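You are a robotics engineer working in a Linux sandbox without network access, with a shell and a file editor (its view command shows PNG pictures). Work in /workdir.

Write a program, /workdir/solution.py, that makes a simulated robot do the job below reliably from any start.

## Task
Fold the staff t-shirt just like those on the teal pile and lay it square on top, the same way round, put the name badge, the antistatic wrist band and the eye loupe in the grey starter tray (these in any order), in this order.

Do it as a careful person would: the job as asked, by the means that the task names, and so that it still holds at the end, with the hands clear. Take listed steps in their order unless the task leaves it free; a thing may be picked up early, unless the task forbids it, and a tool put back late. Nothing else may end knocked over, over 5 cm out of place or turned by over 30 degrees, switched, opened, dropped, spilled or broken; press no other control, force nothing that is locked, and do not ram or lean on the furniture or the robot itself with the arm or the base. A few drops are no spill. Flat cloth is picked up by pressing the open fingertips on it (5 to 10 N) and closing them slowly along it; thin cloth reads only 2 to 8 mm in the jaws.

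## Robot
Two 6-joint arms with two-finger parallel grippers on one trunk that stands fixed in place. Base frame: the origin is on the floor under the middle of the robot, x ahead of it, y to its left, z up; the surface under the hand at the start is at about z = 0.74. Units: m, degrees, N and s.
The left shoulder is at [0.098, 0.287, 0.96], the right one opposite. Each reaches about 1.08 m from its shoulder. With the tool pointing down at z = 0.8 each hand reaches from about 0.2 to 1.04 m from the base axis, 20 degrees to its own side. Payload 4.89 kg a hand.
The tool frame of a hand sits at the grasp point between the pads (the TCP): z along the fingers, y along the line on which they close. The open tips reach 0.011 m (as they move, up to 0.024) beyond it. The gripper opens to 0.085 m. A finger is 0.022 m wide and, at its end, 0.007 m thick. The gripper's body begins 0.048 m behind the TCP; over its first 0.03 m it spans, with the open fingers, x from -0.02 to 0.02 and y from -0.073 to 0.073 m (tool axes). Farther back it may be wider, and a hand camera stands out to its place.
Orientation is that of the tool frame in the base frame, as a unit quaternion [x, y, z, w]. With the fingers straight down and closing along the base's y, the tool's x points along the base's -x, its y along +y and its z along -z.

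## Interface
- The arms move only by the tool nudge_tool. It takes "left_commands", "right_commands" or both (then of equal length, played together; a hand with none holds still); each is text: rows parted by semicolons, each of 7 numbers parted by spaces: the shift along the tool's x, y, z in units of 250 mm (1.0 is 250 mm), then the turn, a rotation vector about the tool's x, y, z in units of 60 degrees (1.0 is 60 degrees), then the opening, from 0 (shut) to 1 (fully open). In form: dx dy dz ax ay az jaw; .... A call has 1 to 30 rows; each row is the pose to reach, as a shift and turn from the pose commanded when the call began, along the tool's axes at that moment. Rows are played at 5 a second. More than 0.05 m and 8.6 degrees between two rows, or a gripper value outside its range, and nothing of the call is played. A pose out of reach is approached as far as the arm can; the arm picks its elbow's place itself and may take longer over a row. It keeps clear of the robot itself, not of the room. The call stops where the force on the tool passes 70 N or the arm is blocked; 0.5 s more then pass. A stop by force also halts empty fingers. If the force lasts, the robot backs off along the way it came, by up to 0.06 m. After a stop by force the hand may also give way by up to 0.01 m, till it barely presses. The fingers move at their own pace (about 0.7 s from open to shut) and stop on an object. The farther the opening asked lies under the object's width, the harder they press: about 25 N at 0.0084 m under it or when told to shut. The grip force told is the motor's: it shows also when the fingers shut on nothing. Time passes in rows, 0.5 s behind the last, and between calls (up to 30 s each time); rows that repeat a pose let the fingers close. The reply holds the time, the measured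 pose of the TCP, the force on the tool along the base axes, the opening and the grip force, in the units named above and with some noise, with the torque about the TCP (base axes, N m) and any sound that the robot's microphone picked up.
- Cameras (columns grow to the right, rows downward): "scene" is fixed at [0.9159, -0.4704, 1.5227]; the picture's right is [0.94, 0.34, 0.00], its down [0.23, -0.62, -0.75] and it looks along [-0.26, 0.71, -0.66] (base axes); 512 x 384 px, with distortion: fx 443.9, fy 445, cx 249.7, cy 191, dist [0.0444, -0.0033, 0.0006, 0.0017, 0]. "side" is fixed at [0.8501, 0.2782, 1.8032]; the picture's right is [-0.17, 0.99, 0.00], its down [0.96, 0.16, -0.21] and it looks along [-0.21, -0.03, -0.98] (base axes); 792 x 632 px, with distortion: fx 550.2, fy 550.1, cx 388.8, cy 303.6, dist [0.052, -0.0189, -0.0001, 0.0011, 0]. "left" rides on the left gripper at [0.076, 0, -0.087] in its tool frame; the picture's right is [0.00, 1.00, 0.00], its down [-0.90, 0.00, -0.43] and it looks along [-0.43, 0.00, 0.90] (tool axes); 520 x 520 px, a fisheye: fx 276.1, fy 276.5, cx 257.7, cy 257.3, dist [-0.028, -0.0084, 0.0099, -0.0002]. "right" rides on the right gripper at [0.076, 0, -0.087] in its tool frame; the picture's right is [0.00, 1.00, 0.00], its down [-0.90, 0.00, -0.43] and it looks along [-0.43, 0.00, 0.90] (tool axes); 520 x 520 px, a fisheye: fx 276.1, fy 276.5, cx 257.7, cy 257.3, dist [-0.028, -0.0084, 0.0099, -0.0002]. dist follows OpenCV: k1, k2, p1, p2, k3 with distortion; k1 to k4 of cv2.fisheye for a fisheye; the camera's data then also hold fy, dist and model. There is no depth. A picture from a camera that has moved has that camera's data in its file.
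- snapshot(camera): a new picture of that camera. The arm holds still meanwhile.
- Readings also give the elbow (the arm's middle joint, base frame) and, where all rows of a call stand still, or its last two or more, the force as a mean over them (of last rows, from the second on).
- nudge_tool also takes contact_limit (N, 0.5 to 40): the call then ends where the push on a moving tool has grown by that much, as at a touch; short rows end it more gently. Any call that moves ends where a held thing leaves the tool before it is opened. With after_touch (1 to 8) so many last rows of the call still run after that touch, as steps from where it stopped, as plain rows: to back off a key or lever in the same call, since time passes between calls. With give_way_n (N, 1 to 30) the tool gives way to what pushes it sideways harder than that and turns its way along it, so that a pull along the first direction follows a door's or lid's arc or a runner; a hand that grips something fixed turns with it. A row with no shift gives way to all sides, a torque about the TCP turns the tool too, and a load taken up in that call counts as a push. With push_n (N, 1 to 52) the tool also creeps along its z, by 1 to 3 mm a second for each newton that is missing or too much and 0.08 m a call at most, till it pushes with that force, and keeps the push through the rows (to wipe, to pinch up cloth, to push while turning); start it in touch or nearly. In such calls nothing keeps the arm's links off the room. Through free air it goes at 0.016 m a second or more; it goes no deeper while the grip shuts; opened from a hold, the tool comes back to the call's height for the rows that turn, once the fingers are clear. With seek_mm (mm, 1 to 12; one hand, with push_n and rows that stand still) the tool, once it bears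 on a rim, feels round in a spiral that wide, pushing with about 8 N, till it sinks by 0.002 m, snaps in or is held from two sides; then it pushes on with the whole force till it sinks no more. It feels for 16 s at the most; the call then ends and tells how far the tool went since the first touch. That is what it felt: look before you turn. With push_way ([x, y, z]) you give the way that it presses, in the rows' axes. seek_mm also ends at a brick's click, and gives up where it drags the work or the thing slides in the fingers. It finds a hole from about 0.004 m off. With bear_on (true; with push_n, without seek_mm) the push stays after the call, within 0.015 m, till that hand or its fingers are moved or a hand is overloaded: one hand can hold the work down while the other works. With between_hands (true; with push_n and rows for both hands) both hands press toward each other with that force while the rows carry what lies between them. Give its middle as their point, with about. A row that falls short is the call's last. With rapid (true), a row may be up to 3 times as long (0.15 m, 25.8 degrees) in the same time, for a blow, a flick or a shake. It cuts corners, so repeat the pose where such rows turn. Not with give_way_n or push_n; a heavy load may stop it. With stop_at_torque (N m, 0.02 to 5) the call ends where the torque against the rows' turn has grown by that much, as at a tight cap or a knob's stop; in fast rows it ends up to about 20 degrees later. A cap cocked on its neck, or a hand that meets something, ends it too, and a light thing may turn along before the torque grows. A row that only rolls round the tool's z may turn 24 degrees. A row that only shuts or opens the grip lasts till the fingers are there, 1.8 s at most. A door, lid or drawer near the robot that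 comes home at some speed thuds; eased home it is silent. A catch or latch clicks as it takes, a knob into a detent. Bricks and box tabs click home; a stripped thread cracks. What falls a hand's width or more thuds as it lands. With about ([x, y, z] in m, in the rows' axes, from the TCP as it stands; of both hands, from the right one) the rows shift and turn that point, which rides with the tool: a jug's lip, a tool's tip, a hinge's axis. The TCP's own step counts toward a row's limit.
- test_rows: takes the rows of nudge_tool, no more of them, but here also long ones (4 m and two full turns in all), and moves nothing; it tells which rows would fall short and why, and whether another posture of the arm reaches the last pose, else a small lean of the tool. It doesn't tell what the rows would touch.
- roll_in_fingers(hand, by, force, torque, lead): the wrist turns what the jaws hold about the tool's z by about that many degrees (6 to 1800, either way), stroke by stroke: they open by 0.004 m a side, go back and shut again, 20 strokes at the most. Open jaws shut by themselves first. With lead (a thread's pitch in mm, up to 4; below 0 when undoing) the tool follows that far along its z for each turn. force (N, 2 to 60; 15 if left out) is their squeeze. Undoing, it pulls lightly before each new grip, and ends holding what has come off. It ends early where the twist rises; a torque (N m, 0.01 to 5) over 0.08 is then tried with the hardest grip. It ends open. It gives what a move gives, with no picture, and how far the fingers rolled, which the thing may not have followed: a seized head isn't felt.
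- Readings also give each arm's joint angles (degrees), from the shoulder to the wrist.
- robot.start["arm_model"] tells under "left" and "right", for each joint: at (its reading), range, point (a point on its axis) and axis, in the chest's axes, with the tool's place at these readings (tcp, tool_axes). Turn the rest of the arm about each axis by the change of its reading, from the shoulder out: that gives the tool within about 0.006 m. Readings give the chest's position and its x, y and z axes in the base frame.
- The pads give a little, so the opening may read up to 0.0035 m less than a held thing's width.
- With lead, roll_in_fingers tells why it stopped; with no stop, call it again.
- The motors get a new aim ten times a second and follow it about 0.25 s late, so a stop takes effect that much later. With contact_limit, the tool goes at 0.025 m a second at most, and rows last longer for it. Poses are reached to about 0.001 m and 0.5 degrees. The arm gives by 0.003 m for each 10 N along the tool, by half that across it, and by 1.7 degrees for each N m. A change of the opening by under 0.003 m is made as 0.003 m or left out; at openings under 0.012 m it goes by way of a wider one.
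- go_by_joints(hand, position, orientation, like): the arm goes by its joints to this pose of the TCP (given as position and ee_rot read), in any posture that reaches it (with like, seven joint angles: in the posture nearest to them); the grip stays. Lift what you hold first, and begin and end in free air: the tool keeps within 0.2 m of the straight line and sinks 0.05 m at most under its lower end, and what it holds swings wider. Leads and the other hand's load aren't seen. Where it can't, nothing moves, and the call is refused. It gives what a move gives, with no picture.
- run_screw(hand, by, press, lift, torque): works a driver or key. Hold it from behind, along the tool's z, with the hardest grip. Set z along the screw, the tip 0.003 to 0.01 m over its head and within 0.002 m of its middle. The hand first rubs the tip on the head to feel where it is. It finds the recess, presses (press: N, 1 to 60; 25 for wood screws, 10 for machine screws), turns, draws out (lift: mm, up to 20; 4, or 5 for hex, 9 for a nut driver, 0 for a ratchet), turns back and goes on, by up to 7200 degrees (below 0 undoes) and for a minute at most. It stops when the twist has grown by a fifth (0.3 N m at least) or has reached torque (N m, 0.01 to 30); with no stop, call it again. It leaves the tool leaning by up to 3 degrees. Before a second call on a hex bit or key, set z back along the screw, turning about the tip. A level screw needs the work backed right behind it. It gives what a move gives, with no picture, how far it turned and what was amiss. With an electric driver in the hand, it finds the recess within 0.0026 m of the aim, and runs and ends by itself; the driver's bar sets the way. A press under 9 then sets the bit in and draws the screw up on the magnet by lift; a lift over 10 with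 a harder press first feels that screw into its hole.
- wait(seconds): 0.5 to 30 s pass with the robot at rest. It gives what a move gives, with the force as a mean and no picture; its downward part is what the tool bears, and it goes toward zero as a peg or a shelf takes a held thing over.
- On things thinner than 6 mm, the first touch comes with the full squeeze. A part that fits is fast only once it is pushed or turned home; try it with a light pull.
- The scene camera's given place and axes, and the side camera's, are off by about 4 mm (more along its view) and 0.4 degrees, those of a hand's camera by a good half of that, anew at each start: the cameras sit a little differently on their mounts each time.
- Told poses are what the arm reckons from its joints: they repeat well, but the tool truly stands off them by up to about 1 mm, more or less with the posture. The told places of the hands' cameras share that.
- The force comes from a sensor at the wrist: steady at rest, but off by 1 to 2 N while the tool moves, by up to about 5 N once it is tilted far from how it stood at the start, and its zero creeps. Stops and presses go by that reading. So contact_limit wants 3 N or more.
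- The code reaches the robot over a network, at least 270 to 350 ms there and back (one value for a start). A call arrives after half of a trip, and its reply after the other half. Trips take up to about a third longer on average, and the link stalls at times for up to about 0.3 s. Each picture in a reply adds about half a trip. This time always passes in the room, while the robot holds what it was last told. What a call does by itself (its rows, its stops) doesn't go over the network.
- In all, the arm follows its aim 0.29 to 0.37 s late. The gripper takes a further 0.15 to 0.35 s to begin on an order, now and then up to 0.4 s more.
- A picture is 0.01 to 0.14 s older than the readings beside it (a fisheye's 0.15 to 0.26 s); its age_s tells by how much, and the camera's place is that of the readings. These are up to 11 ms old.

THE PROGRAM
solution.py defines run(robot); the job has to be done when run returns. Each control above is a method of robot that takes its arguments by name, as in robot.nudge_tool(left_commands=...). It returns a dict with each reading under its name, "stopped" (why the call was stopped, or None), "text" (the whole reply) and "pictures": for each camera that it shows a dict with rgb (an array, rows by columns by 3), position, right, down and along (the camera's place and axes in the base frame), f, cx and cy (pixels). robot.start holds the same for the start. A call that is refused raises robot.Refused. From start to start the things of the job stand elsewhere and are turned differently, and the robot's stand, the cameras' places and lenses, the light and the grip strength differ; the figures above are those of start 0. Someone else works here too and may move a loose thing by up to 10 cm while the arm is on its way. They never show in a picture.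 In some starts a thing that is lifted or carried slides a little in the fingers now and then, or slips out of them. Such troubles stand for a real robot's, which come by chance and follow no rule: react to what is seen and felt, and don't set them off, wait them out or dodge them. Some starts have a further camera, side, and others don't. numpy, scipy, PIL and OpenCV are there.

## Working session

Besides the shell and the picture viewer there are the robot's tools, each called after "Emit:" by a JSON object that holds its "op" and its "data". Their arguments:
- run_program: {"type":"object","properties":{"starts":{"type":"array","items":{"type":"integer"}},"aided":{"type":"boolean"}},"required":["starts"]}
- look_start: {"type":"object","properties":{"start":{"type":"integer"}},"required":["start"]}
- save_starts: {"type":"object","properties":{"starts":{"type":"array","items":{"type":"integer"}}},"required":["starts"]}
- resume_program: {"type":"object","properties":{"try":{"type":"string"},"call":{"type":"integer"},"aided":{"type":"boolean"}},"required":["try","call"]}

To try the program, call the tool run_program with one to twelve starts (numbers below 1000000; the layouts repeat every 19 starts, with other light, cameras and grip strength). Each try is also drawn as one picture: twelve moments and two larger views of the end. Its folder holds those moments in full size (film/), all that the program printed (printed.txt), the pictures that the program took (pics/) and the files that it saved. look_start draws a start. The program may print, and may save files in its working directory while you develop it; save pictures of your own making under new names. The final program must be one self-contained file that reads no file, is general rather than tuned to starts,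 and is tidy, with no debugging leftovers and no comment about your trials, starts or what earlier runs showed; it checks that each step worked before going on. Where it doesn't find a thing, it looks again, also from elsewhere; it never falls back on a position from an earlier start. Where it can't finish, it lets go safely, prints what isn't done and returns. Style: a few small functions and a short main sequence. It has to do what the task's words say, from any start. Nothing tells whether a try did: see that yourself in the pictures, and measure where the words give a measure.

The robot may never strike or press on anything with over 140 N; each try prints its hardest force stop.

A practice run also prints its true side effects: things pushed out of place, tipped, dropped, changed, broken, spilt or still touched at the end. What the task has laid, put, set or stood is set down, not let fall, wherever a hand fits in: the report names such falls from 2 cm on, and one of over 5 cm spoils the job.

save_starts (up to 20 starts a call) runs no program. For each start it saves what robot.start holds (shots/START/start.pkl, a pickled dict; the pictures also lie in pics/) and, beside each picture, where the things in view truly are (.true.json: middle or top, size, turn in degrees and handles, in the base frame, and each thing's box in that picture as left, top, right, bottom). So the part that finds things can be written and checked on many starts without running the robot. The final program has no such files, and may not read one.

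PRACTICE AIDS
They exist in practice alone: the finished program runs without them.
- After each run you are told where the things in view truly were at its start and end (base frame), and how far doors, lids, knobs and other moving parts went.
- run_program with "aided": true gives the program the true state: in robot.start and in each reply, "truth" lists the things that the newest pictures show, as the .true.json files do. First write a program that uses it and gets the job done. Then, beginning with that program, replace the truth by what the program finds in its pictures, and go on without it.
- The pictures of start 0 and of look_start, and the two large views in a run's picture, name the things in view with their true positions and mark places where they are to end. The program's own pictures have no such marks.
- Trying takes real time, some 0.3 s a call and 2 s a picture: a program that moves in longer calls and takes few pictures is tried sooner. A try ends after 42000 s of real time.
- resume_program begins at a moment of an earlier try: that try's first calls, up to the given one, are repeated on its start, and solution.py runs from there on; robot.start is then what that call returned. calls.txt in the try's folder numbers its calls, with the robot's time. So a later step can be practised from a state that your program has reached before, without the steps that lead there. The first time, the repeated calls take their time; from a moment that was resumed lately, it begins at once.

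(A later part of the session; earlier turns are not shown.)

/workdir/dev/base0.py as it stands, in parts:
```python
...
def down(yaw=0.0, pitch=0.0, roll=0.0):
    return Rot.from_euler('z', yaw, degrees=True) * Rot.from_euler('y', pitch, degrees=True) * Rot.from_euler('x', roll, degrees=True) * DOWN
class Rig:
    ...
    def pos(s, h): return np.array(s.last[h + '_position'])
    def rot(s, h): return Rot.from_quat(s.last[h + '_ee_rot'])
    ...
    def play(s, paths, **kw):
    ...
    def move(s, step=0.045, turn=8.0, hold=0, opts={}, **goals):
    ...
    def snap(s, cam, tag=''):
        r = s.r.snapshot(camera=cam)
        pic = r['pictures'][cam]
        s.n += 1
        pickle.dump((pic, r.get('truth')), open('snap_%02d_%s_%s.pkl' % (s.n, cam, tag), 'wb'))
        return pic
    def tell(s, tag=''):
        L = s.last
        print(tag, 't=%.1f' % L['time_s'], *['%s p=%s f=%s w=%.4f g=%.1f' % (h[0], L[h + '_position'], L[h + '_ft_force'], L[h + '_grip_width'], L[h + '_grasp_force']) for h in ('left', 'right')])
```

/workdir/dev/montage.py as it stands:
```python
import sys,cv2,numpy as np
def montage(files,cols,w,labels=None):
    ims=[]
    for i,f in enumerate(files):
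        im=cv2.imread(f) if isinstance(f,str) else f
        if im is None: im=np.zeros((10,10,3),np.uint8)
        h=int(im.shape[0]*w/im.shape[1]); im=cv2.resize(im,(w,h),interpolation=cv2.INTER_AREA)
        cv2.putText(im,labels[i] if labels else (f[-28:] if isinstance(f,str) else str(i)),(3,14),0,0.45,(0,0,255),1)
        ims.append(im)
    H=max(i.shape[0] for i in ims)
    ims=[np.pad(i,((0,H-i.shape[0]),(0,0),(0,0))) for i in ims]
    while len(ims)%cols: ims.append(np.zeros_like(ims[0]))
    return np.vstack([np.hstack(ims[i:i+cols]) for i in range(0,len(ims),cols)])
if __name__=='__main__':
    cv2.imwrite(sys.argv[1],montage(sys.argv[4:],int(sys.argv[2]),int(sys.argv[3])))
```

```bash
cd /workdir; ls -la runs/003_start0 runs/003_start0/*/; cat runs/003_start0/calls.txt; cut -c1-600 runs/003_start0/printed.txt | head -60
```

```text
runs/003_start0:
total 5620
drwxr-xr-x 4 agent agent   4096 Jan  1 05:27 .
drwxr-xr-x 4 agent agent   4096 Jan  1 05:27 ..
-rw-r--r-- 1 agent agent    245 Jan  1  1970 calls.txt
drwxr-xr-x 2 agent agent   4096 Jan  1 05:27 film
-rw-r--r-- 1 agent agent 827685 Jan  1  1970 film.png
drwxr-xr-x 2 agent agent   4096 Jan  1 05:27 pics
-rw-r--r-- 1 agent agent   5350 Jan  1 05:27 printed.txt
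-rw-r--r-- 1 agent agent 813033 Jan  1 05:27 snap_01_right_.pkl
-rw-r--r-- 1 agent agent 813376 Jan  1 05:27 snap_02_right_.pkl
-rw-r--r-- 1 agent agent 813033 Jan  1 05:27 snap_03_right_.pkl
-rw-r--r-- 1 agent agent 812767 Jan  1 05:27 snap_04_right_.pkl
-rw-r--r-- 1 agent agent 812767 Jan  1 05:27 snap_05_right_.pkl
-rw-r--r-- 1 agent agent 812767 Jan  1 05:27 snap_06_right_.pkl
-rw-r--r-- 1 agent agent   3523 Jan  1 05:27 solution.py

runs/003_start0/film/:
total 2120
drwxr-xr-x 2 agent agent   4096 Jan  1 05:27 .
drwxr-xr-x 4 agent agent   4096 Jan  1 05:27 ..
-rw-r--r-- 1 agent agent 184190 Jan  1  1970 00_0s.png
-rw-r--r-- 1 agent agent 184190 Jan  1  1970 01_0s.png
-rw-r--r-- 1 agent agent 180478 Jan  1  1970 02_5s.png
-rw-r--r-- 1 agent agent 180478 Jan  1  1970 03_5s.png
-rw-r--r-- 1 agent agent 180478 Jan  1  1970 04_5s.png
-rw-r--r-- 1 agent agent 164940 Jan  1  1970 05_11s.png
-rw-r--r-- 1 agent agent 164940 Jan  1  1970 06_11s.png
-rw-r--r-- 1 agent agent 173518 Jan  1  1970 07_18s.png
-rw-r--r-- 1 agent agent 173518 Jan  1  1970 08_18s.png
-rw-r--r-- 1 agent agent 173518 Jan  1  1970 09_18s.png
-rw-r--r-- 1 agent agent 187521 Jan  1  1970 10_21s.png
-rw-r--r-- 1 agent agent 187521 Jan  1  1970 11_21s.png

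runs/003_start0/pics/:
total 4312
drwxr-xr-x 2 agent agent   4096 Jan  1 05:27 .
drwxr-xr-x 4 agent agent   4096 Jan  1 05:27 ..
-rw-r--r-- 1 agent agent    272 Jan  1  1970 000_left.json
-rw-r--r-- 1 agent agent 310607 Jan  1  1970 000_left.png
-rw-r--r-- 1 agent agent    272 Jan  1  1970 000_right.json
-rw-r--r-- 1 agent agent 422489 Jan  1  1970 000_right.png
-rw-r--r-- 1 agent agent    275 Jan  1  1970 000_scene.json
-rw-r--r-- 1 agent agent 224232 Jan  1  1970 000_scene.png
-rw-r--r-- 1 agent agent    275 Jan  1  1970 000_side.json
-rw-r--r-- 1 agent agent 611049 Jan  1  1970 000_side.png
-rw-r--r-- 1 agent agent    270 Jan  1  1970 002_right.json
-rw-r--r-- 1 agent agent 426088 Jan  1  1970 002_right.png
-rw-r--r-- 1 agent agent    275 Jan  1  1970 003_scene.json
-rw-r--r-- 1 agent agent 221940 Jan  1  1970 003_scene.png
-rw-r--r-- 1 agent agent    271 Jan  1  1970 005_right.json
-rw-r--r-- 1 agent agent 421077 Jan  1  1970 005_right.png
-rw-r--r-- 1 agent agent    269 Jan  1  1970 007_right.json
-rw-r--r-- 1 agent agent 425989 Jan  1  1970 007_right.png
-rw-r--r-- 1 agent agent    273 Jan  1  1970 010_right.json
-rw-r--r-- 1 agent agent 424491 Jan  1  1970 010_right.png
-rw-r--r-- 1 agent agent    272 Jan  1  1970 013_right.json
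-rw-r--r-- 1 agent agent 425093 Jan  1  1970 013_right.png
-rw-r--r-- 1 agent agent    267 Jan  1  1970 015_right.json
-rw-r--r-- 1 agent agent 423249 Jan  1  1970 015_right.png
1 4.3 s nudge_tool
2 4.7 s snapshot
3 5.2 s snapshot
4 7.5 s nudge_tool
5 7.9 s snapshot
6 10.2 s nudge_tool
7 10.5 s snapshot
8 14.4 s nudge_tool
9 14.8 s snapshot
10 17.8 s nudge_tool
11 18.1 s snapshot
12 20.6 s nudge_tool
13 20.9 s snapshot
/workdir/runs/003_start0 ['.link', 'solution.py', 'printed.txt', 'pics']
2.5154120922088623 dict_keys(['stopped', 'text', 'time_s', 'left_position', 'left_ee_rot', 'left_ft_force', 'left_moment', 'left_grip_width', 'left_grasp_force', 'left_joint angles', 'left_elbow', 'right_position', 'right_ee_rot', 'right_ft_force', 'right_moment', 'right_grip_width', 'right_grasp_force', 'right_joint angles', 'right_elbow', "right joints allow a turn about the tool's z of", 'chest position', 'chest axes', 'truth', 'pictures']) time_s: 4.3
left_position: [0.4112, 0.3812, 1.1148]
left_ee_rot: [0.0, 1.0, 0.0, 0.0]
left_ft_force: [0.4, 0.7, 0.0]
left_moment: [-0.1, 0.07, 0.0]
left_grip_width: 0.0851
left_grasp_force: 0.0
left_joint angles: [-16.0, -22.8, 0.0, 112.1, 89.2, 90.0, -16.0]
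left_elbow: [-0.097, 0.368, 1.352]
right_position: [0.6509, -0.5492, 1.0998]
right_ee_rot: [-0.001, 1.0, 0.0, 0.0]
right_ft_force: [-0.2, 0.0, 0.2]
right_moment: [0.0, -0.02, 0.0]
right_grip_width: 0.0851
right_grasp_force: 0.0
right_joint angles: [-25.2, 13.4, 0.0, 81.2, 94.6, 90.0, -25.2]
right_elbow: [0.1521, -0.456, 1.3729]
right joints allow a turn about the tool's z of: [200.0, -150.0]
chest position: [0.0001, 0.0, 0.96]
chest axes: [[1.0, 0.0, 0.0], [0.0, 1.0, 0.0], [0.0, 0.0, 1.0]] dict_keys([])
[{'name': 'teal staff t-shirt', 'centre': [0.64, -0.113, 0.784], 'corners': [[0.743, -0.194, 0.75], [0.709, -0.042, 0.801], [0.555, -0.035, 0.743], [0.564, -0.255, 0.747]], 'top_z': 0.884, 'own_corners': [[0.545, -0.114, 0.744], [0.652, -0.095, 0.742], [0.55, -0.235, 0.752], [0.575, -0.048, 0.741]], 'lies_open': 0.12, 'neck': [0.748, -0.153, 0.744]}, {'name': 'name badge', 'centre': [0.488, 0.315, 0.748], 'size': [0.07, 0.024, 0.016], 'yaw': 110.0, 'tilt': 0, 'foot_top_z': [0.74, 0.756]}, {'name': 'grey starter tray inside', 'top': [0.738, 0.256, 0.744], 'size': [0.19, 0.13], 'yaw': -106.0}, {
snap 0.8875901699066162
dict_keys(['stopped', 'text', 'taken', 'truth', 'pictures']) taken [{'name': 'teal staff t-shirt', 'centre': [0.64, -0.113, 0.784], 'corners': [[0.743, -0.194, 0.75], [0.709, -0.042, 0.801], [0.555, -0.035, 0.743], [0.564, -0.255, 0.747]], 'top_z': 0.884, 'own_corners': [[0.545, -0.114, 0.744], [0.652, -0.095, 0.742], [0.55, -0.235, 0.752], [0.575, -0.048, 0.741]], 'lies_open': 0.12, 'neck': [0.748, -0.153, 0.744]}, {'name': 'name badge', 'centre': [0.488, 0.315, 0.748], 'size': [0.07, 0.024, 0.016], 'yaw': 110.0, 'tilt': 0, 'foot_top_z': [0.74, 0.756]}, {'name': 'grey starter tray inside', 't
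 t=7.5 l p=[0.4114, 0.3809, 1.1149] f=[-0.5, -0.5, 0.2] w=0.0851 g=0.0 r p=[0.6496, -0.6502, 0.9498] f=[-0.4, -0.5, -2.2] w=0.0851 g=0.1
 t=10.2 l p=[0.4112, 0.3811, 1.1148] f=[-0.1, 0.3, 0.5] w=0.0851 g=0.0 r p=[0.6499, -0.6495, 1.1509] f=[-0.3, -0.6, -2.6] w=0.0851 g=0.1
 t=14.4 l p=[0.4112, 0.3811, 1.1148] f=[0.0, -0.3, 0.5] w=0.0851 g=0.0 r p=[0.5006, -0.301, 1.1991] f=[-2.4, 1.9, 4.0] w=0.0851 g=0.1
 t=17.8 l p=[0.4112, 0.3813, 1.1149] f=[0.1, -0.4, -0.1] w=0.0851 g=0.0 r p=[0.6902, -0.2052, 1.1996] f=[-0.5, -0.8, -2.7] w=0.0851 g=0.1
 t=20.6 l p=[0.411, 0.3812, 1.1149] f=[-0.6, 0.2, 0.0] w=0.0851 g=0.1 r p=[0.6988, -0.1493, 0.9804] f=[-0.6, -0.7, -2.3] w=0.0851 g=0.0
[{'name': 'teal staff t-shirt', 'centre': [0.64, -0.113, 0.784], 'corners': [[0.743, -0.194, 0.75], [0.709, -0.042, 0.801], [0.555, -0.035, 0.743], [0.564, -0.255, 0.747]], 'top_z': 0.884, 'own_corners': [[0.545, -0.114, 0.744], [0.652, -0.095, 0.742], [0.55, -0.235, 0.752], [0.575, -0.048, 0.741]], 'lies_open': 0.12, 'neck': [0.748, -0.153, 0.744]}, {'name': 'name badge', 'centre': [0.488, 0.315, 0.748], 'size': [0.07, 0.024, 0.016], 'yaw': 110.0, 'tilt': 0, 'foot_top_z': [0.74, 0.756]}, {'name': 'grey starter tray inside', 'top': [0.738, 0.256, 0.744], 'size': [0.19, 0.13], 'yaw': -106.0}, {
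```

View /workdir/runs/003_start0/film.png

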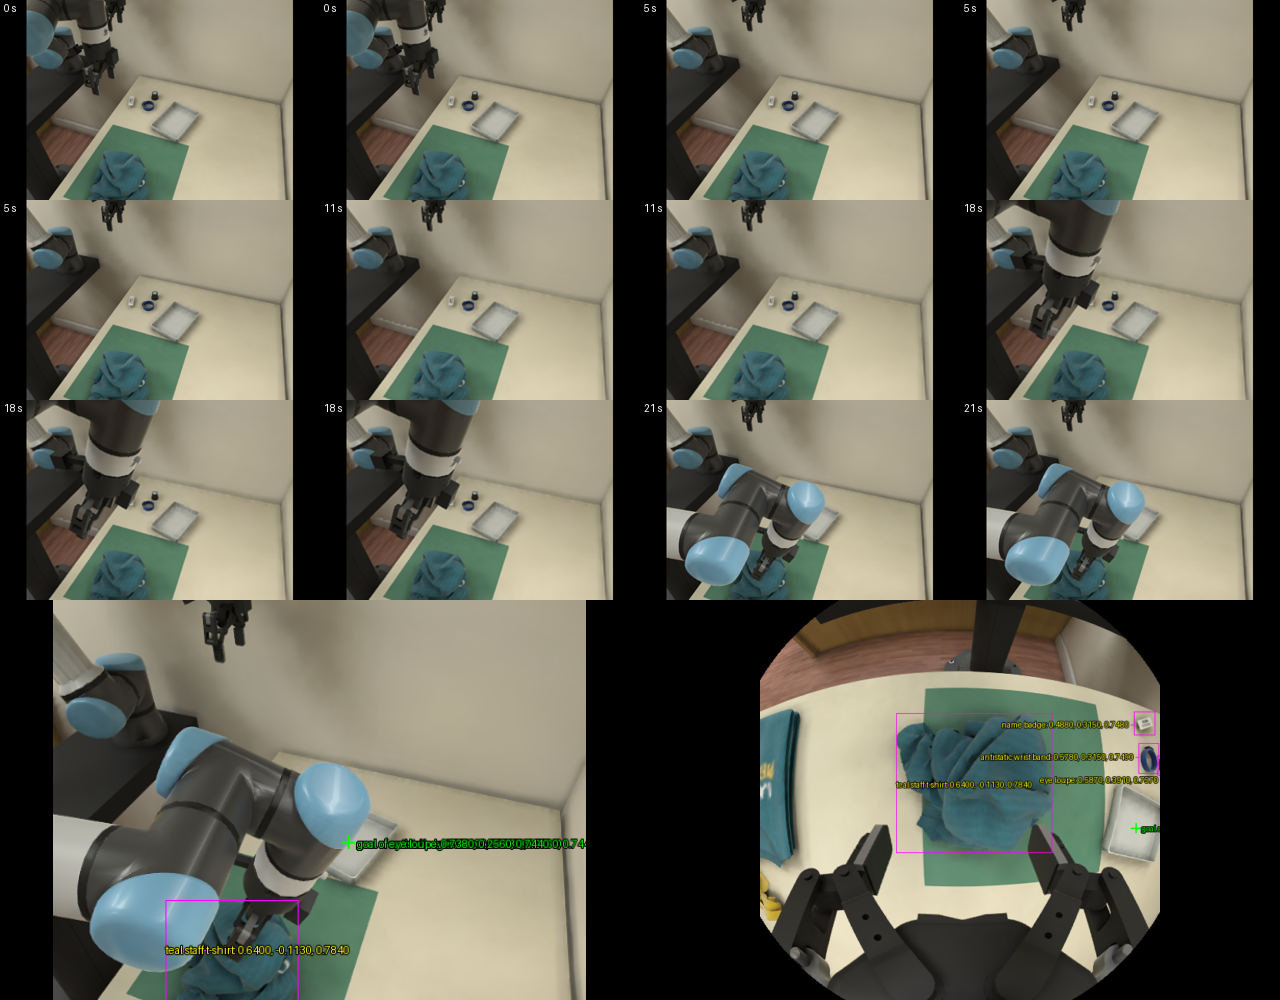

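```bash
cd /workdir; python3 dev/montage.py /tmp/m.jpg 3 640 runs/003_start0/pics/0{02,05,07,10,13,15}_right.png
```

```text
(no output)
```

View /tmp/m.jpg

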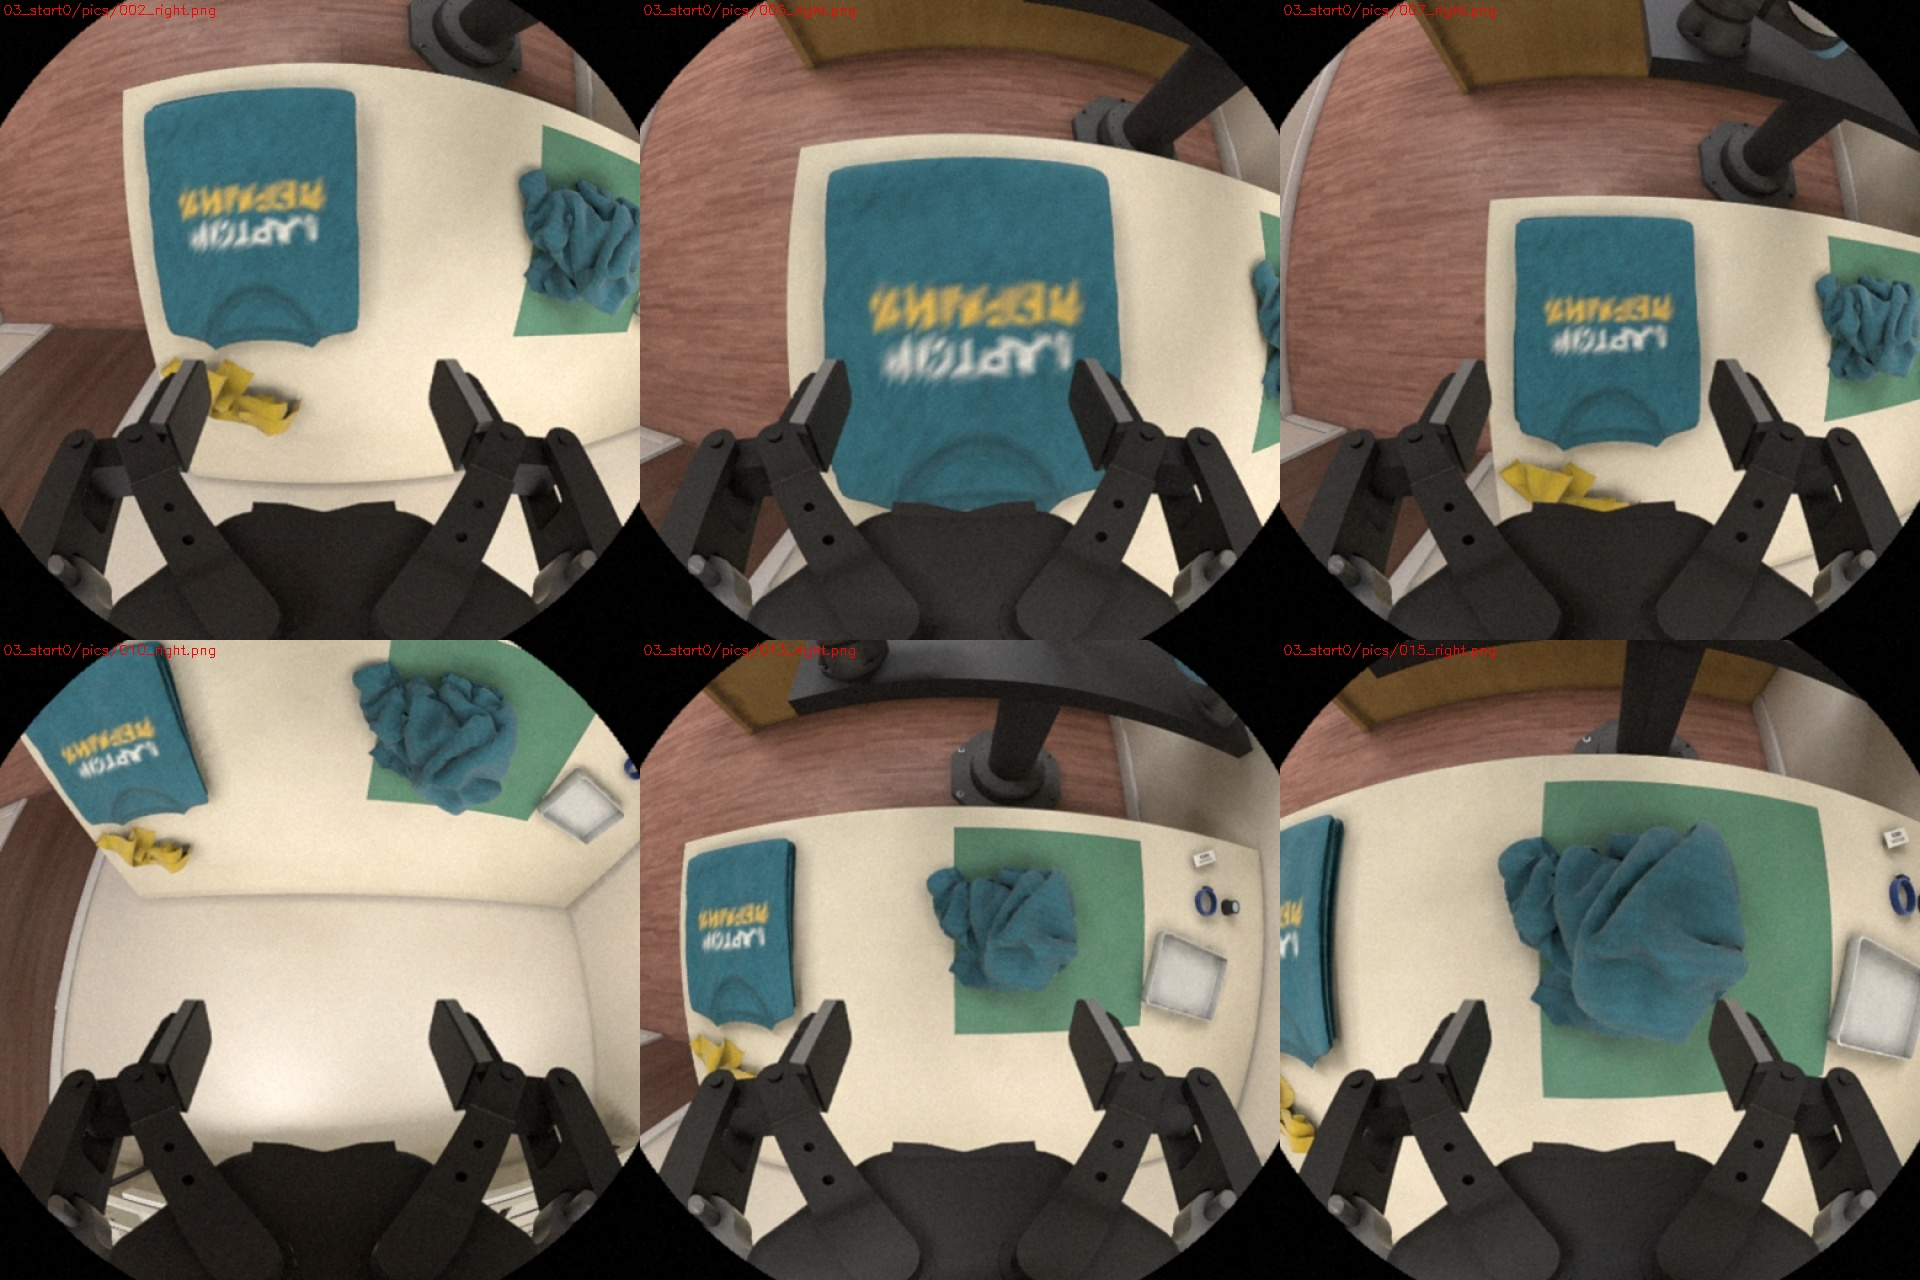

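```bash
cd /workdir; which gcc g++ cc clang tcc rustc go; python3 -V; python3 -c "help('modules')" 2>/dev/null | tail -n +3 | tr -s ' ' '\n' | grep -v '^_' | tr '\n' ' ' | fold -w 200 | tail -14
cat > dev/cam.py <<'E'
import numpy as np, cv2, json, pickle
def load(png):
    d=json.load(open(png[:-4]+'.json')); d={k:(np.array(v) if isinstance(v,list) else v) for k,v in d.items()}
    d['rgb']=cv2.imread(png)[...,::-1].copy(); return d
def project(pic,P):
    d=np.asarray(P,float)-pic['position']
    x,y,z=d@pic['right'],d@pic['down'],d@pic['along']; k=pic['dist']
    if pic['model']=='fisheye':
        r=np.hypot(x,y)+1e-12; t=np.arctan2(r,z); t2=t*t
        s=t*(1+t2*(k[0]+t2*(k[1]+t2*(k[2]+t2*k[3]))))/r; u,v=x*s,y*s
    else:
        z=np.maximum(z,1e-3); a,b=x/z,y/z; r2=np.minimum(a*a+b*b,2); s=1+r2*(k[0]+r2*(k[1]+r2*k[4]))
        u=a*s+2*k[2]*a*b+k[3]*(r2+2*a*a); v=b*s+k[2]*(r2+2*b*b)+2*k[3]*a*b
    return np.stack([pic['cx']+pic['f']*u,pic['cy']+pic['fy']*v],-1)
def rays(pic,uv):
    uv=np.asarray(uv,float); sh=uv.shape[:-1]
    K=np.array([[pic['f'],0,pic['cx']],[0,pic['fy'],pic['cy']],[0,0,1]])
    if pic['model']=='fisheye':
        a=(uv[...,0]-pic['cx'])/pic['f']; b=(uv[...,1]-pic['cy'])/pic['fy']; td=np.hypot(a,b)+1e-12; t=td.copy(); k=pic['dist']
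        for _ in range(8): t2=t*t; t=td/(1+t2*(k[0]+t2*(k[1]+t2*(k[2]+t2*k[3]))))
        d=np.stack([np.sin(t)*a/td,np.sin(t)*b/td,np.cos(t)],-1)
    else:
        n=cv2.undistortPoints(uv.reshape(-1,1,2),K,np.array(pic['dist'],float)).reshape(sh+(2,)); d=np.concatenate([n,np.ones(sh+(1,))],-1)
    d=d@np.array([pic['right'],pic['down'],pic['along']]); return d/np.linalg.norm(d,axis=-1,keepdims=True)
def hit(pic,uv,z):
    d=rays(pic,uv); return pic['position']+d*((z-pic['position'][2])/d[...,2])[...,None]
def ortho(pic,z=0.74,x0=0.2,x1=1.3,y0=-0.9,y1=0.7,res=0.002,grid=True):
    # as the robot sees it: up = +x, left = +y
    X,Y=np.meshgrid(np.arange(x1,x0,-res),np.arange(y1,y0,-res),indexing='ij')
    uv=project(pic,np.stack([X,Y,np.full_like(X,z)],-1)).astype(np.float32)
    im=cv2.remap(pic['rgb'],uv[...,0],uv[...,1],cv2.INTER_CUBIC)[...,::-1].copy()
    if grid:
        for x in np.arange(np.ceil(x0*10),x1*10)/10:
            r=int(round((x1-x)/res)); cv2.putText(im,'%.1f'%x,(0,r),0,0.4,(0,0,255),1)
            for y in np.arange(np.ceil(y0*10),y1*10)/10: cv2.drawMarker(im,(int(round((y1-y)/res)),r),(0,0,255),0,5,1)
        for y in np.arange(np.ceil(y0*10),y1*10)/10: cv2.putText(im,'%.1f'%y,(int((y1-y)/res)-10,12),0,0.4,(0,0,255),1)
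    return im
def tri(pics,uvs):
    A=np.zeros((3,3));b=np.zeros(3)
    for p,uv in zip(pics,uvs):
        d=rays(p,np.array(uv,float)); M=np.eye(3)-np.outer(d,d); A+=M; b+=M@p['position']
    return np.linalg.solve(A,b)
E
cd dev; python3 -c "
from cam import *
a=ortho(load('../runs/003_start0/pics/013_right.png'),res=0.0016); b=ortho(load('../runs/003_start0/pics/002_right.png'),z=0.779,x0=0.4,x1=1.1,y0=-0.9,y1=-0.3,res=0.7/a.shape[0])
cv2.imwrite('/tmp/m.jpg',np.hstack([a,b[:a.shape[0]]]))
"
```

```text
Python 3.13.15
 OpenGL fileinput rlcompleter PIL fnmatch robot_link fractions runpy fsspec sched ftplib scipy functools secrets gc select genericpath selectors getopt shelve getpass shlex gettext shutil glfw signal 
glob site graphlib smtplib grp socket gzip socketserver hashlib solution heapq sqlite3 hmac sre_compile html sre_constants http sre_parse idlelib ssl imaplib stat importlib statistics importlib_resour
ces string inspect stringprep io struct ipaddress subprocess itertools symtable abc json sys absl keyword sysconfig antigravity linecache syslog argparse locale tabnanny array logging tarfile ast lzma
 tempfile asyncio mailbox termios atexit marshal test base64 math textwrap bdb mimetypes this binascii mmap threading bisect modulefinder time builtins mujoco timeit bz2 multiprocessing tkinter cProfi
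le netrc token calendar ntpath tokenize cmath nturl2path tomllib cmd numbers trace code numpy traceback codecs opcode tracemalloc codeop operator tty collections optparse turtle colorsys os turtledemo
 compileall pathlib types concurrent pdb typing configparser pickle typing_extensions contextlib pickletools unicodedata contextvars pkgutil unittest copy platform urllib copyreg plistlib uuid csv pop
lib venv ctypes posix warnings curses posixpath wave cv2 pprint weakref dataclasses profile webbrowser datetime pstats wsgiref dbm pty xml decimal pwd xmlrpc difflib py_compile xxlimited dis pyclbr xx
limited_35 doctest pydoc xxsubtype email pydoc_data zipapp encodings pyexpat zipfile ensurepip queue zipimport enum quopri zipp errno random zlib etils re zoneinfo faulthandler readline fcntl reprlib 
filecmp resource Enter any module name to get more help. Or, type "modules spam" to search for modules whose name or summary contain the string "spam". which: no gcc in (/usr/local/sbin:/usr/local/bin:/usr/sbin:/usr/bin:/sbin:/bin)
which: no g++ in (/usr/local/sbin:/usr/local/bin:/usr/sbin:/usr/bin:/sbin:/bin)
which: no cc in (/usr/local/sbin:/usr/local/bin:/usr/sbin:/usr/bin:/sbin:/bin)
which: no clang in (/usr/local/sbin:/usr/local/bin:/usr/sbin:/usr/bin:/sbin:/bin)
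which: no tcc in (/usr/local/sbin:/usr/local/bin:/usr/sbin:/usr/bin:/sbin:/bin)
which: no rustc in (/usr/local/sbin:/usr/local/bin:/usr/sbin:/usr/bin:/sbin:/bin)
which: no go in (/usr/local/sbin:/usr/local/bin:/usr/sbin:/usr/bin:/sbin:/bin)
```

View /tmp/m.jpg

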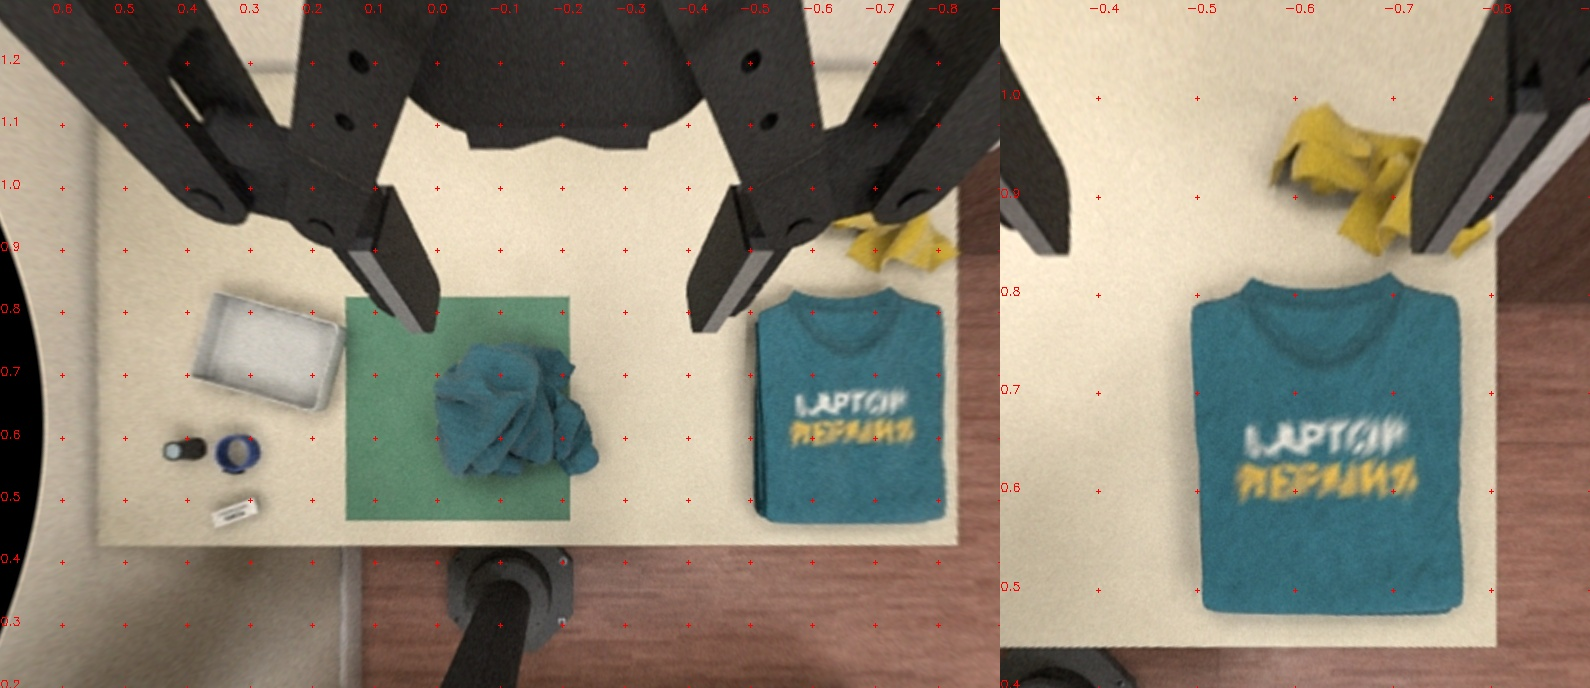

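```bash
cd /workdir; cat > dev/kin.py <<'E'
import numpy as np, pickle
from scipy.spatial.transform import Rotation as Rot
AM=pickle.load(open('/workdir/shots/0/start.pkl','rb'))['arm_model']
C=np.array([0,0,0.96])
def fk(h,q):
    m=AM[h]; R=np.eye(3); t=np.zeros(3); pts=[];axs=[]
    for i in range(7):
        p=np.array(m['point'][i]); a=np.array(m['axis'][i])
        pts.append(R@p+t+C); axs.append(R@a)
        if i==2: continue
        Q=Rot.from_rotvec(a/np.linalg.norm(a)*np.radians(q[i]-m['at'][i])).as_matrix()
        t=R@(p-Q@p)+t; R=R@Q
    return R@np.array(m['tcp'])+t+C, R@np.array(m['tool_axes']).T, np.array(pts), np.array(axs)
def ik(h,p,r,q0=None,it=60):
    q=np.array(AM[h]['at'] if q0 is None else q0,float); Rt=r.as_matrix(); lim=np.array(AM[h]['range'])
    for _ in range(it):
        P,R,pts,axs=fk(h,q)
        e=np.r_[p-P,0.3*Rot.from_matrix(Rt@R.T).as_rotvec()]
        if np.linalg.norm(e)<2e-4: break
        J=np.vstack([np.cross(axs,P-pts).T,0.3*axs.T])
        dq=J.T@np.linalg.solve(J@J.T+1e-4*np.eye(6),e); dq*=min(1,0.25/np.abs(dq).max())
        q=np.clip(q+np.degrees(dq),lim[:,0],lim[:,1])
    return q,np.linalg.norm(e),pts
E
cat >> dev/base0.py <<'E'
    def truth(s):
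        for t in s.last.get('truth') or []:
            if 'own_corners' in t:
                return t
    def shirt(s, tag=''):
        t = s.truth()
        if t: print(tag, 'own', t['own_corners'], 'neck', t['neck'], 'open', t['lies_open'], 'c', t['centre'], 'top', t['top_z'])
    def pinch(s, h, xy, yaw=0, opening=0.6, z=0.74, push=7, rot=None):
        r = down(yaw) if rot is None else rot
        s.move(**{h: ([xy[0], xy[1], max(z + 0.1, min(s.pos(h)[2], z + 0.2))], r, opening)})
        s.move(**{h: ([xy[0], xy[1], z + 0.05], r, opening)})
        s.move(step=0.01, opts=dict(contact_limit=5), **{h: ([xy[0], xy[1], z + 0.005], r, opening)}); s.tell('touch')
        p = s.pos(h)
        s.play({h: [(p, s.rot(h), j) for j in [opening] * 3 + list(np.linspace(opening, 0, 8)) + [0] * 3]}, push_n=push); s.tell('shut'); print(s.last['text'][:200])
def look_rot(along, up=(0, 0, 1)):
    """tool rotation whose camera looks along `along`, with the picture's up toward `up`"""
    a = np.array(along, float); a /= np.linalg.norm(a)
    d = -np.array(up, float); d -= a * (d @ a); d /= np.linalg.norm(d)
    cam = np.array([np.cross(d, a), d, a]).T
    tool = np.array([[0, 1, 0], [-0.9035, 0, -0.4287], [-0.4287, 0, 0.9035]]).T
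    return Rot.from_matrix(cam @ tool.T)
E
cd dev; python3 -c "
from kin import *; from base0 import *
np.set_printoptions(precision=2,suppress=True)
for h,p,r in [('right',[0.55,-0.235,1.35],down()),('right',[0.55,-0.2,1.45],down()),('right',[0.6,-0.2,1.65],down(0,-80)),('left',[0.55,0.3,1.1],down(0,0,-60)),('left',[0.55,0.3,1.1],down(0,0,60)),('left',[0.55,0.25,1.1],down(-90,-60)),('left',[0.49,0.49,0.76],down(0)),('left',[0.35,0.25,1.1],down(-60,-60))]:
    q,e,pts=ik(h,np.array(p),r); print(h,p,r.apply([0,0,1]),q,round(e,3),pts[3:].round(2).tolist())
"
```

```text
right [0.55, -0.235, 1.35] [ 0.  0. -1.] [ 5.85 10.57  0.   46.31 56.89 89.99  5.85] 0.0 [[0.14, -0.41, 1.38], [0.46, -0.37, 1.59], [0.45, -0.25, 1.59], [0.55, -0.24, 1.49]]
right [0.55, -0.2, 1.45] [ 0.  0. -1.] [ 11.17   4.88   0.    86.   -13.68 102.71   5.23] 0.742 [[0.06, -0.41, 1.38], [0.44, -0.34, 1.31], [0.42, -0.21, 1.31], [0.29, -0.26, 1.27]]
right [0.6, -0.2, 1.65] [ 0.98  0.   -0.17] [ 15.06  -0.19   0.    58.02 137.48 104.82   2.67] 0.0 [[0.06, -0.41, 1.38], [0.38, -0.33, 1.59], [0.34, -0.2, 1.59], [0.46, -0.2, 1.67]]
left [0.55, 0.3, 1.1] [ 0.   -0.87 -0.5 ] [-25.98   2.93   0.   102.3   68.04  38.86 -44.27] 0.0 [[0.08, 0.42, 1.38], [0.42, 0.59, 1.28], [0.48, 0.47, 1.28], [0.55, 0.42, 1.17]]
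left [0.55, 0.3, 1.1] [ 0.    0.87 -0.5 ] [ 20.82  15.03   0.    89.3   72.72 144.04  37.25] 0.0 [[0.16, 0.37, 1.37], [0.52, 0.24, 1.27], [0.47, 0.12, 1.27], [0.55, 0.18, 1.17]]
left [0.55, 0.25, 1.1] [ 0.   -0.87 -0.5 ] [ -20.45    1.58    0.    105.04   75.45   35.76 -126.71] 0.0 [[0.07, 0.42, 1.38], [0.43, 0.55, 1.27], [0.47, 0.43, 1.27], [0.55, 0.37, 1.17]]
left [0.49, 0.49, 0.76] [ 0.  0. -1.] [-27.17  20.6    0.   134.52 155.14  90.   -27.17] 0.0 [[0.2, 0.48, 1.36], [0.34, 0.56, 1.0], [0.4, 0.44, 1.0], [0.49, 0.49, 0.9]]
left [0.35, 0.25, 1.1] [ 0.43 -0.75 -0.5 ] [ -49.84  -54.24    0.    134.97   50.3    35.44 -125.81] 0.0 [[-0.16, 0.15, 1.21], [0.09, 0.45, 1.27], [0.19, 0.37, 1.27], [0.29, 0.36, 1.17]]
```

```bash
cd /workdir; cat dev/base0.py > solution.py; cat >> solution.py <<'E'
def run(robot):
    g = Rig(robot); T=time.time()
    g.move(right=([0.55, -0.235, 0.95], down(0)))
    g.move(left=([0.35, 0.25, 1.15], down(0,-75))); g.snap('left')
    g.move(left=([0.35, 0.2, 1.45], down(0,-90))); g.snap('left')
    g.move(left=([0.45, 0.17, 1.05], down(-45,-50))); g.snap('left')
    g.snap('right')
    print('real',time.time()-T)
    g.pinch('right',[0.555,-0.232],yaw=45,opening=0.6); g.shirt()
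    print('real',time.time()-T)
    g.snap('right')
    g.move(right=([0.555,-0.232,1.0],)); g.tell(); g.shirt(); g.snap('left'); g.snap('right')
    print('real',time.time()-T)
    g.move(right=([0.6,-0.2,1.3],down(0))); g.tell(); g.shirt(); g.snap('left')
    print('real',time.time()-T)
    g.move(right=([0.6,-0.2,1.68],down(0,-90))); g.tell(); g.shirt(); g.snap('left')
    print('real',time.time()-T)
    g.move(left=([0.3, 0.17, 1.15], down(-45,-75))); g.snap('left'); g.snap('scene'); g.shirt()
    print('real',time.time()-T)
E
```

```text
(no output)
```

Emit:
{"op": "run_program", "data": {"starts": [0], "aided": true}}

```text
start 0: the program ran to its end; ended at 37 s after 23 calls; force stops 0; side effects: staff tee is still touched; picture: runs/004_start0/film.png
truly, at the start (base frame, m): teal staff t-shirt middle [0.64, -0.113, 0.784], its own corners (two of the hem, then the upper outer ends) [[0.545, -0.114, 0.744], [0.652, -0.095, 0.742], [0.55, -0.235, 0.752], [0.575, -0.048, 0.741]], the middle of its top edge [0.748, -0.153, 0.744], 12% lying open; name badge middle [0.488, 0.315, 0.748], turned 110.0 degrees; grey starter tray inside top [0.738, 0.256, 0.744], turned -106.0 degrees; antistatic wrist band middle [0.578, 0.315, 0.749], turned -102.0 degrees; eye loupe middle [0.587, 0.391, 0.757], turned -166.0 degrees
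truly, at the end (base frame, m): teal staff t-shirt middle [0.64, -0.202, 1.313], its own corners (two of the hem, then the upper outer ends) [[0.63, -0.124, 0.958], [0.644, -0.246, 1.175], [0.62, -0.2, 1.673], [0.607, -0.249, 1.053]], the middle of its top edge [0.591, -0.133, 1.395], 7% lying open; name badge middle [0.488, 0.315, 0.748], turned 110.0 degrees; grey starter tray inside top [0.738, 0.256, 0.744], turned -106.0 degrees; antistatic wrist band middle [0.578, 0.315, 0.749], turned -102.0 degrees; eye loupe middle [0.587, 0.391, 0.757], turned -166.0 degrees
STOP stopped in row 2 (left hand): the arm was blocked (forearm on something outside); the commanded pose is now the measured one
real 9.664967775344849
STOP stopped in row 4 (right hand): the force on the tool changed by as much as was asked; the commanded pose now lies on the row's line, as far along as the tool got
touch t=17.6 l p=[0.4504, 0.1699, 1.0502] f=[0.0, -1.2, 0.8] w=0.0851 g=0.1 r p=[0.5559, -0.2321, 0.7641] f=[-0.8, 0.5, 2.4] w=0.0512 g=0.0
shut t=23.0 l p=[0.4503, 0.1699, 1.0503] f=[0.2, -1.3, 0.7] w=0.0851 g=0.0 r p=[0.5564, -0.2325, 0.7673] f=[0.2, -1.2, 6.9] w=0.0045 g=15.7
time_s: 23.0
left_position: [0.4503, 0.1699, 1.0503]
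left_ee_rot: [0.345, 0.837, -0.161, 0.392]
left_ft_force: [0.2, -1.3, 0.7]
left_mean force: [0.08, -1.07, 0.78]
left_moment: [0.11, 0.12, 0.13]
lef
 own [[0.545, -0.114, 0.744], [0.652, -0.095, 0.742], [0.55, -0.238, 0.745], [0.575, -0.048, 0.741]] neck [0.748, -0.153, 0.744] open 0.11 c [0.639, -0.113, 0.784] top 0.884
real 93.83417201042175
 t=25.7 l p=[0.4505, 0.1699, 1.0502] f=[0.8, -0.6, 0.5] w=0.0851 g=0.1 r p=[0.5547, -0.2327, 0.9983] f=[-0.7, -0.4, -0.4] w=0.0040 g=24.6
 own [[0.54, -0.113, 0.744], [0.647, -0.102, 0.742], [0.549, -0.238, 0.977], [0.576, -0.048, 0.741]] neck [0.71, -0.196, 0.745] open 0.11 c [0.624, -0.118, 0.811] top 0.999
real 144.10106563568115
 t=29.1 l p=[0.4506, 0.1699, 1.0502] f=[0.4, -1.0, 0.5] w=0.0851 g=0.0 r p=[0.6, -0.2005, 1.2996] f=[-0.9, -0.3, -0.6] w=0.0040 g=24.7
 own [[0.537, -0.113, 0.744], [0.656, -0.176, 0.757], [0.593, -0.2, 1.278], [0.631, -0.068, 0.741]] neck [0.576, -0.244, 0.964] open 0.09 c [0.612, -0.157, 0.919] top 1.3
real 178.6824746131897
 t=33.0 l p=[0.4503, 0.1698, 1.0503] f=[-0.4, -0.9, 0.6] w=0.0851 g=0.0 r p=[0.5978, -0.201, 1.6799] f=[-4.7, 3.1, 5.0] w=0.0035 g=25.1
 own [[0.634, -0.127, 0.957], [0.648, -0.253, 1.176], [0.62, -0.201, 1.673], [0.614, -0.259, 1.053]] neck [0.582, -0.141, 1.395] open 0.08 c [0.642, -0.207, 1.314] top 1.705
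real 222.48391270637512
 own [[0.626, -0.126, 0.958], [0.646, -0.246, 1.175], [0.62, -0.2, 1.673], [0.609, -0.25, 1.052]] neck [0.59, -0.135, 1.395] open 0.07 c [0.641, -0.203, 1.314] top 1.705
real 258.79437017440796
```

```bash
cd /workdir; cat runs/004_start0/calls.txt | tr '\n' ';'; ls runs/004_start0/pics/*.png; python3 dev/montage.py /tmp/m.jpg 4 500 $(ls runs/004_start0/pics/*.png | tail -n +5)
```

```text
1 2.4 s nudge_tool;2 5.4 s nudge_tool;3 5.8 s snapshot;4 7.2 s nudge_tool;5 7.5 s snapshot;6 10.1 s nudge_tool;7 10.4 s snapshot;8 11.0 s snapshot;9 13.4 s nudge_tool;10 15.2 s nudge_tool;11 17.6 s nudge_tool;12 23.0 s nudge_tool;13 23.3 s snapshot;14 25.7 s nudge_tool;15 26.0 s snapshot;16 26.6 s snapshot;17 29.1 s nudge_tool;18 29.4 s snapshot;19 33.0 s nudge_tool;20 33.4 s snapshot;21 35.8 s nudge_tool;22 36.2 s snapshot;23 36.7 s snapshot;runs/004_start0/pics/000_left.png
runs/004_start0/pics/000_right.png
runs/004_start0/pics/000_scene.png
runs/004_start0/pics/000_side.png
runs/004_start0/pics/004_left.png
runs/004_start0/pics/006_left.png
runs/004_start0/pics/008_left.png
runs/004_start0/pics/010_right.png
runs/004_start0/pics/017_right.png
runs/004_start0/pics/019_left.png
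runs/004_start0/pics/020_right.png
runs/004_start0/pics/023_left.png
runs/004_start0/pics/025_left.png
runs/004_start0/pics/028_left.png
runs/004_start0/pics/029_scene.png
```

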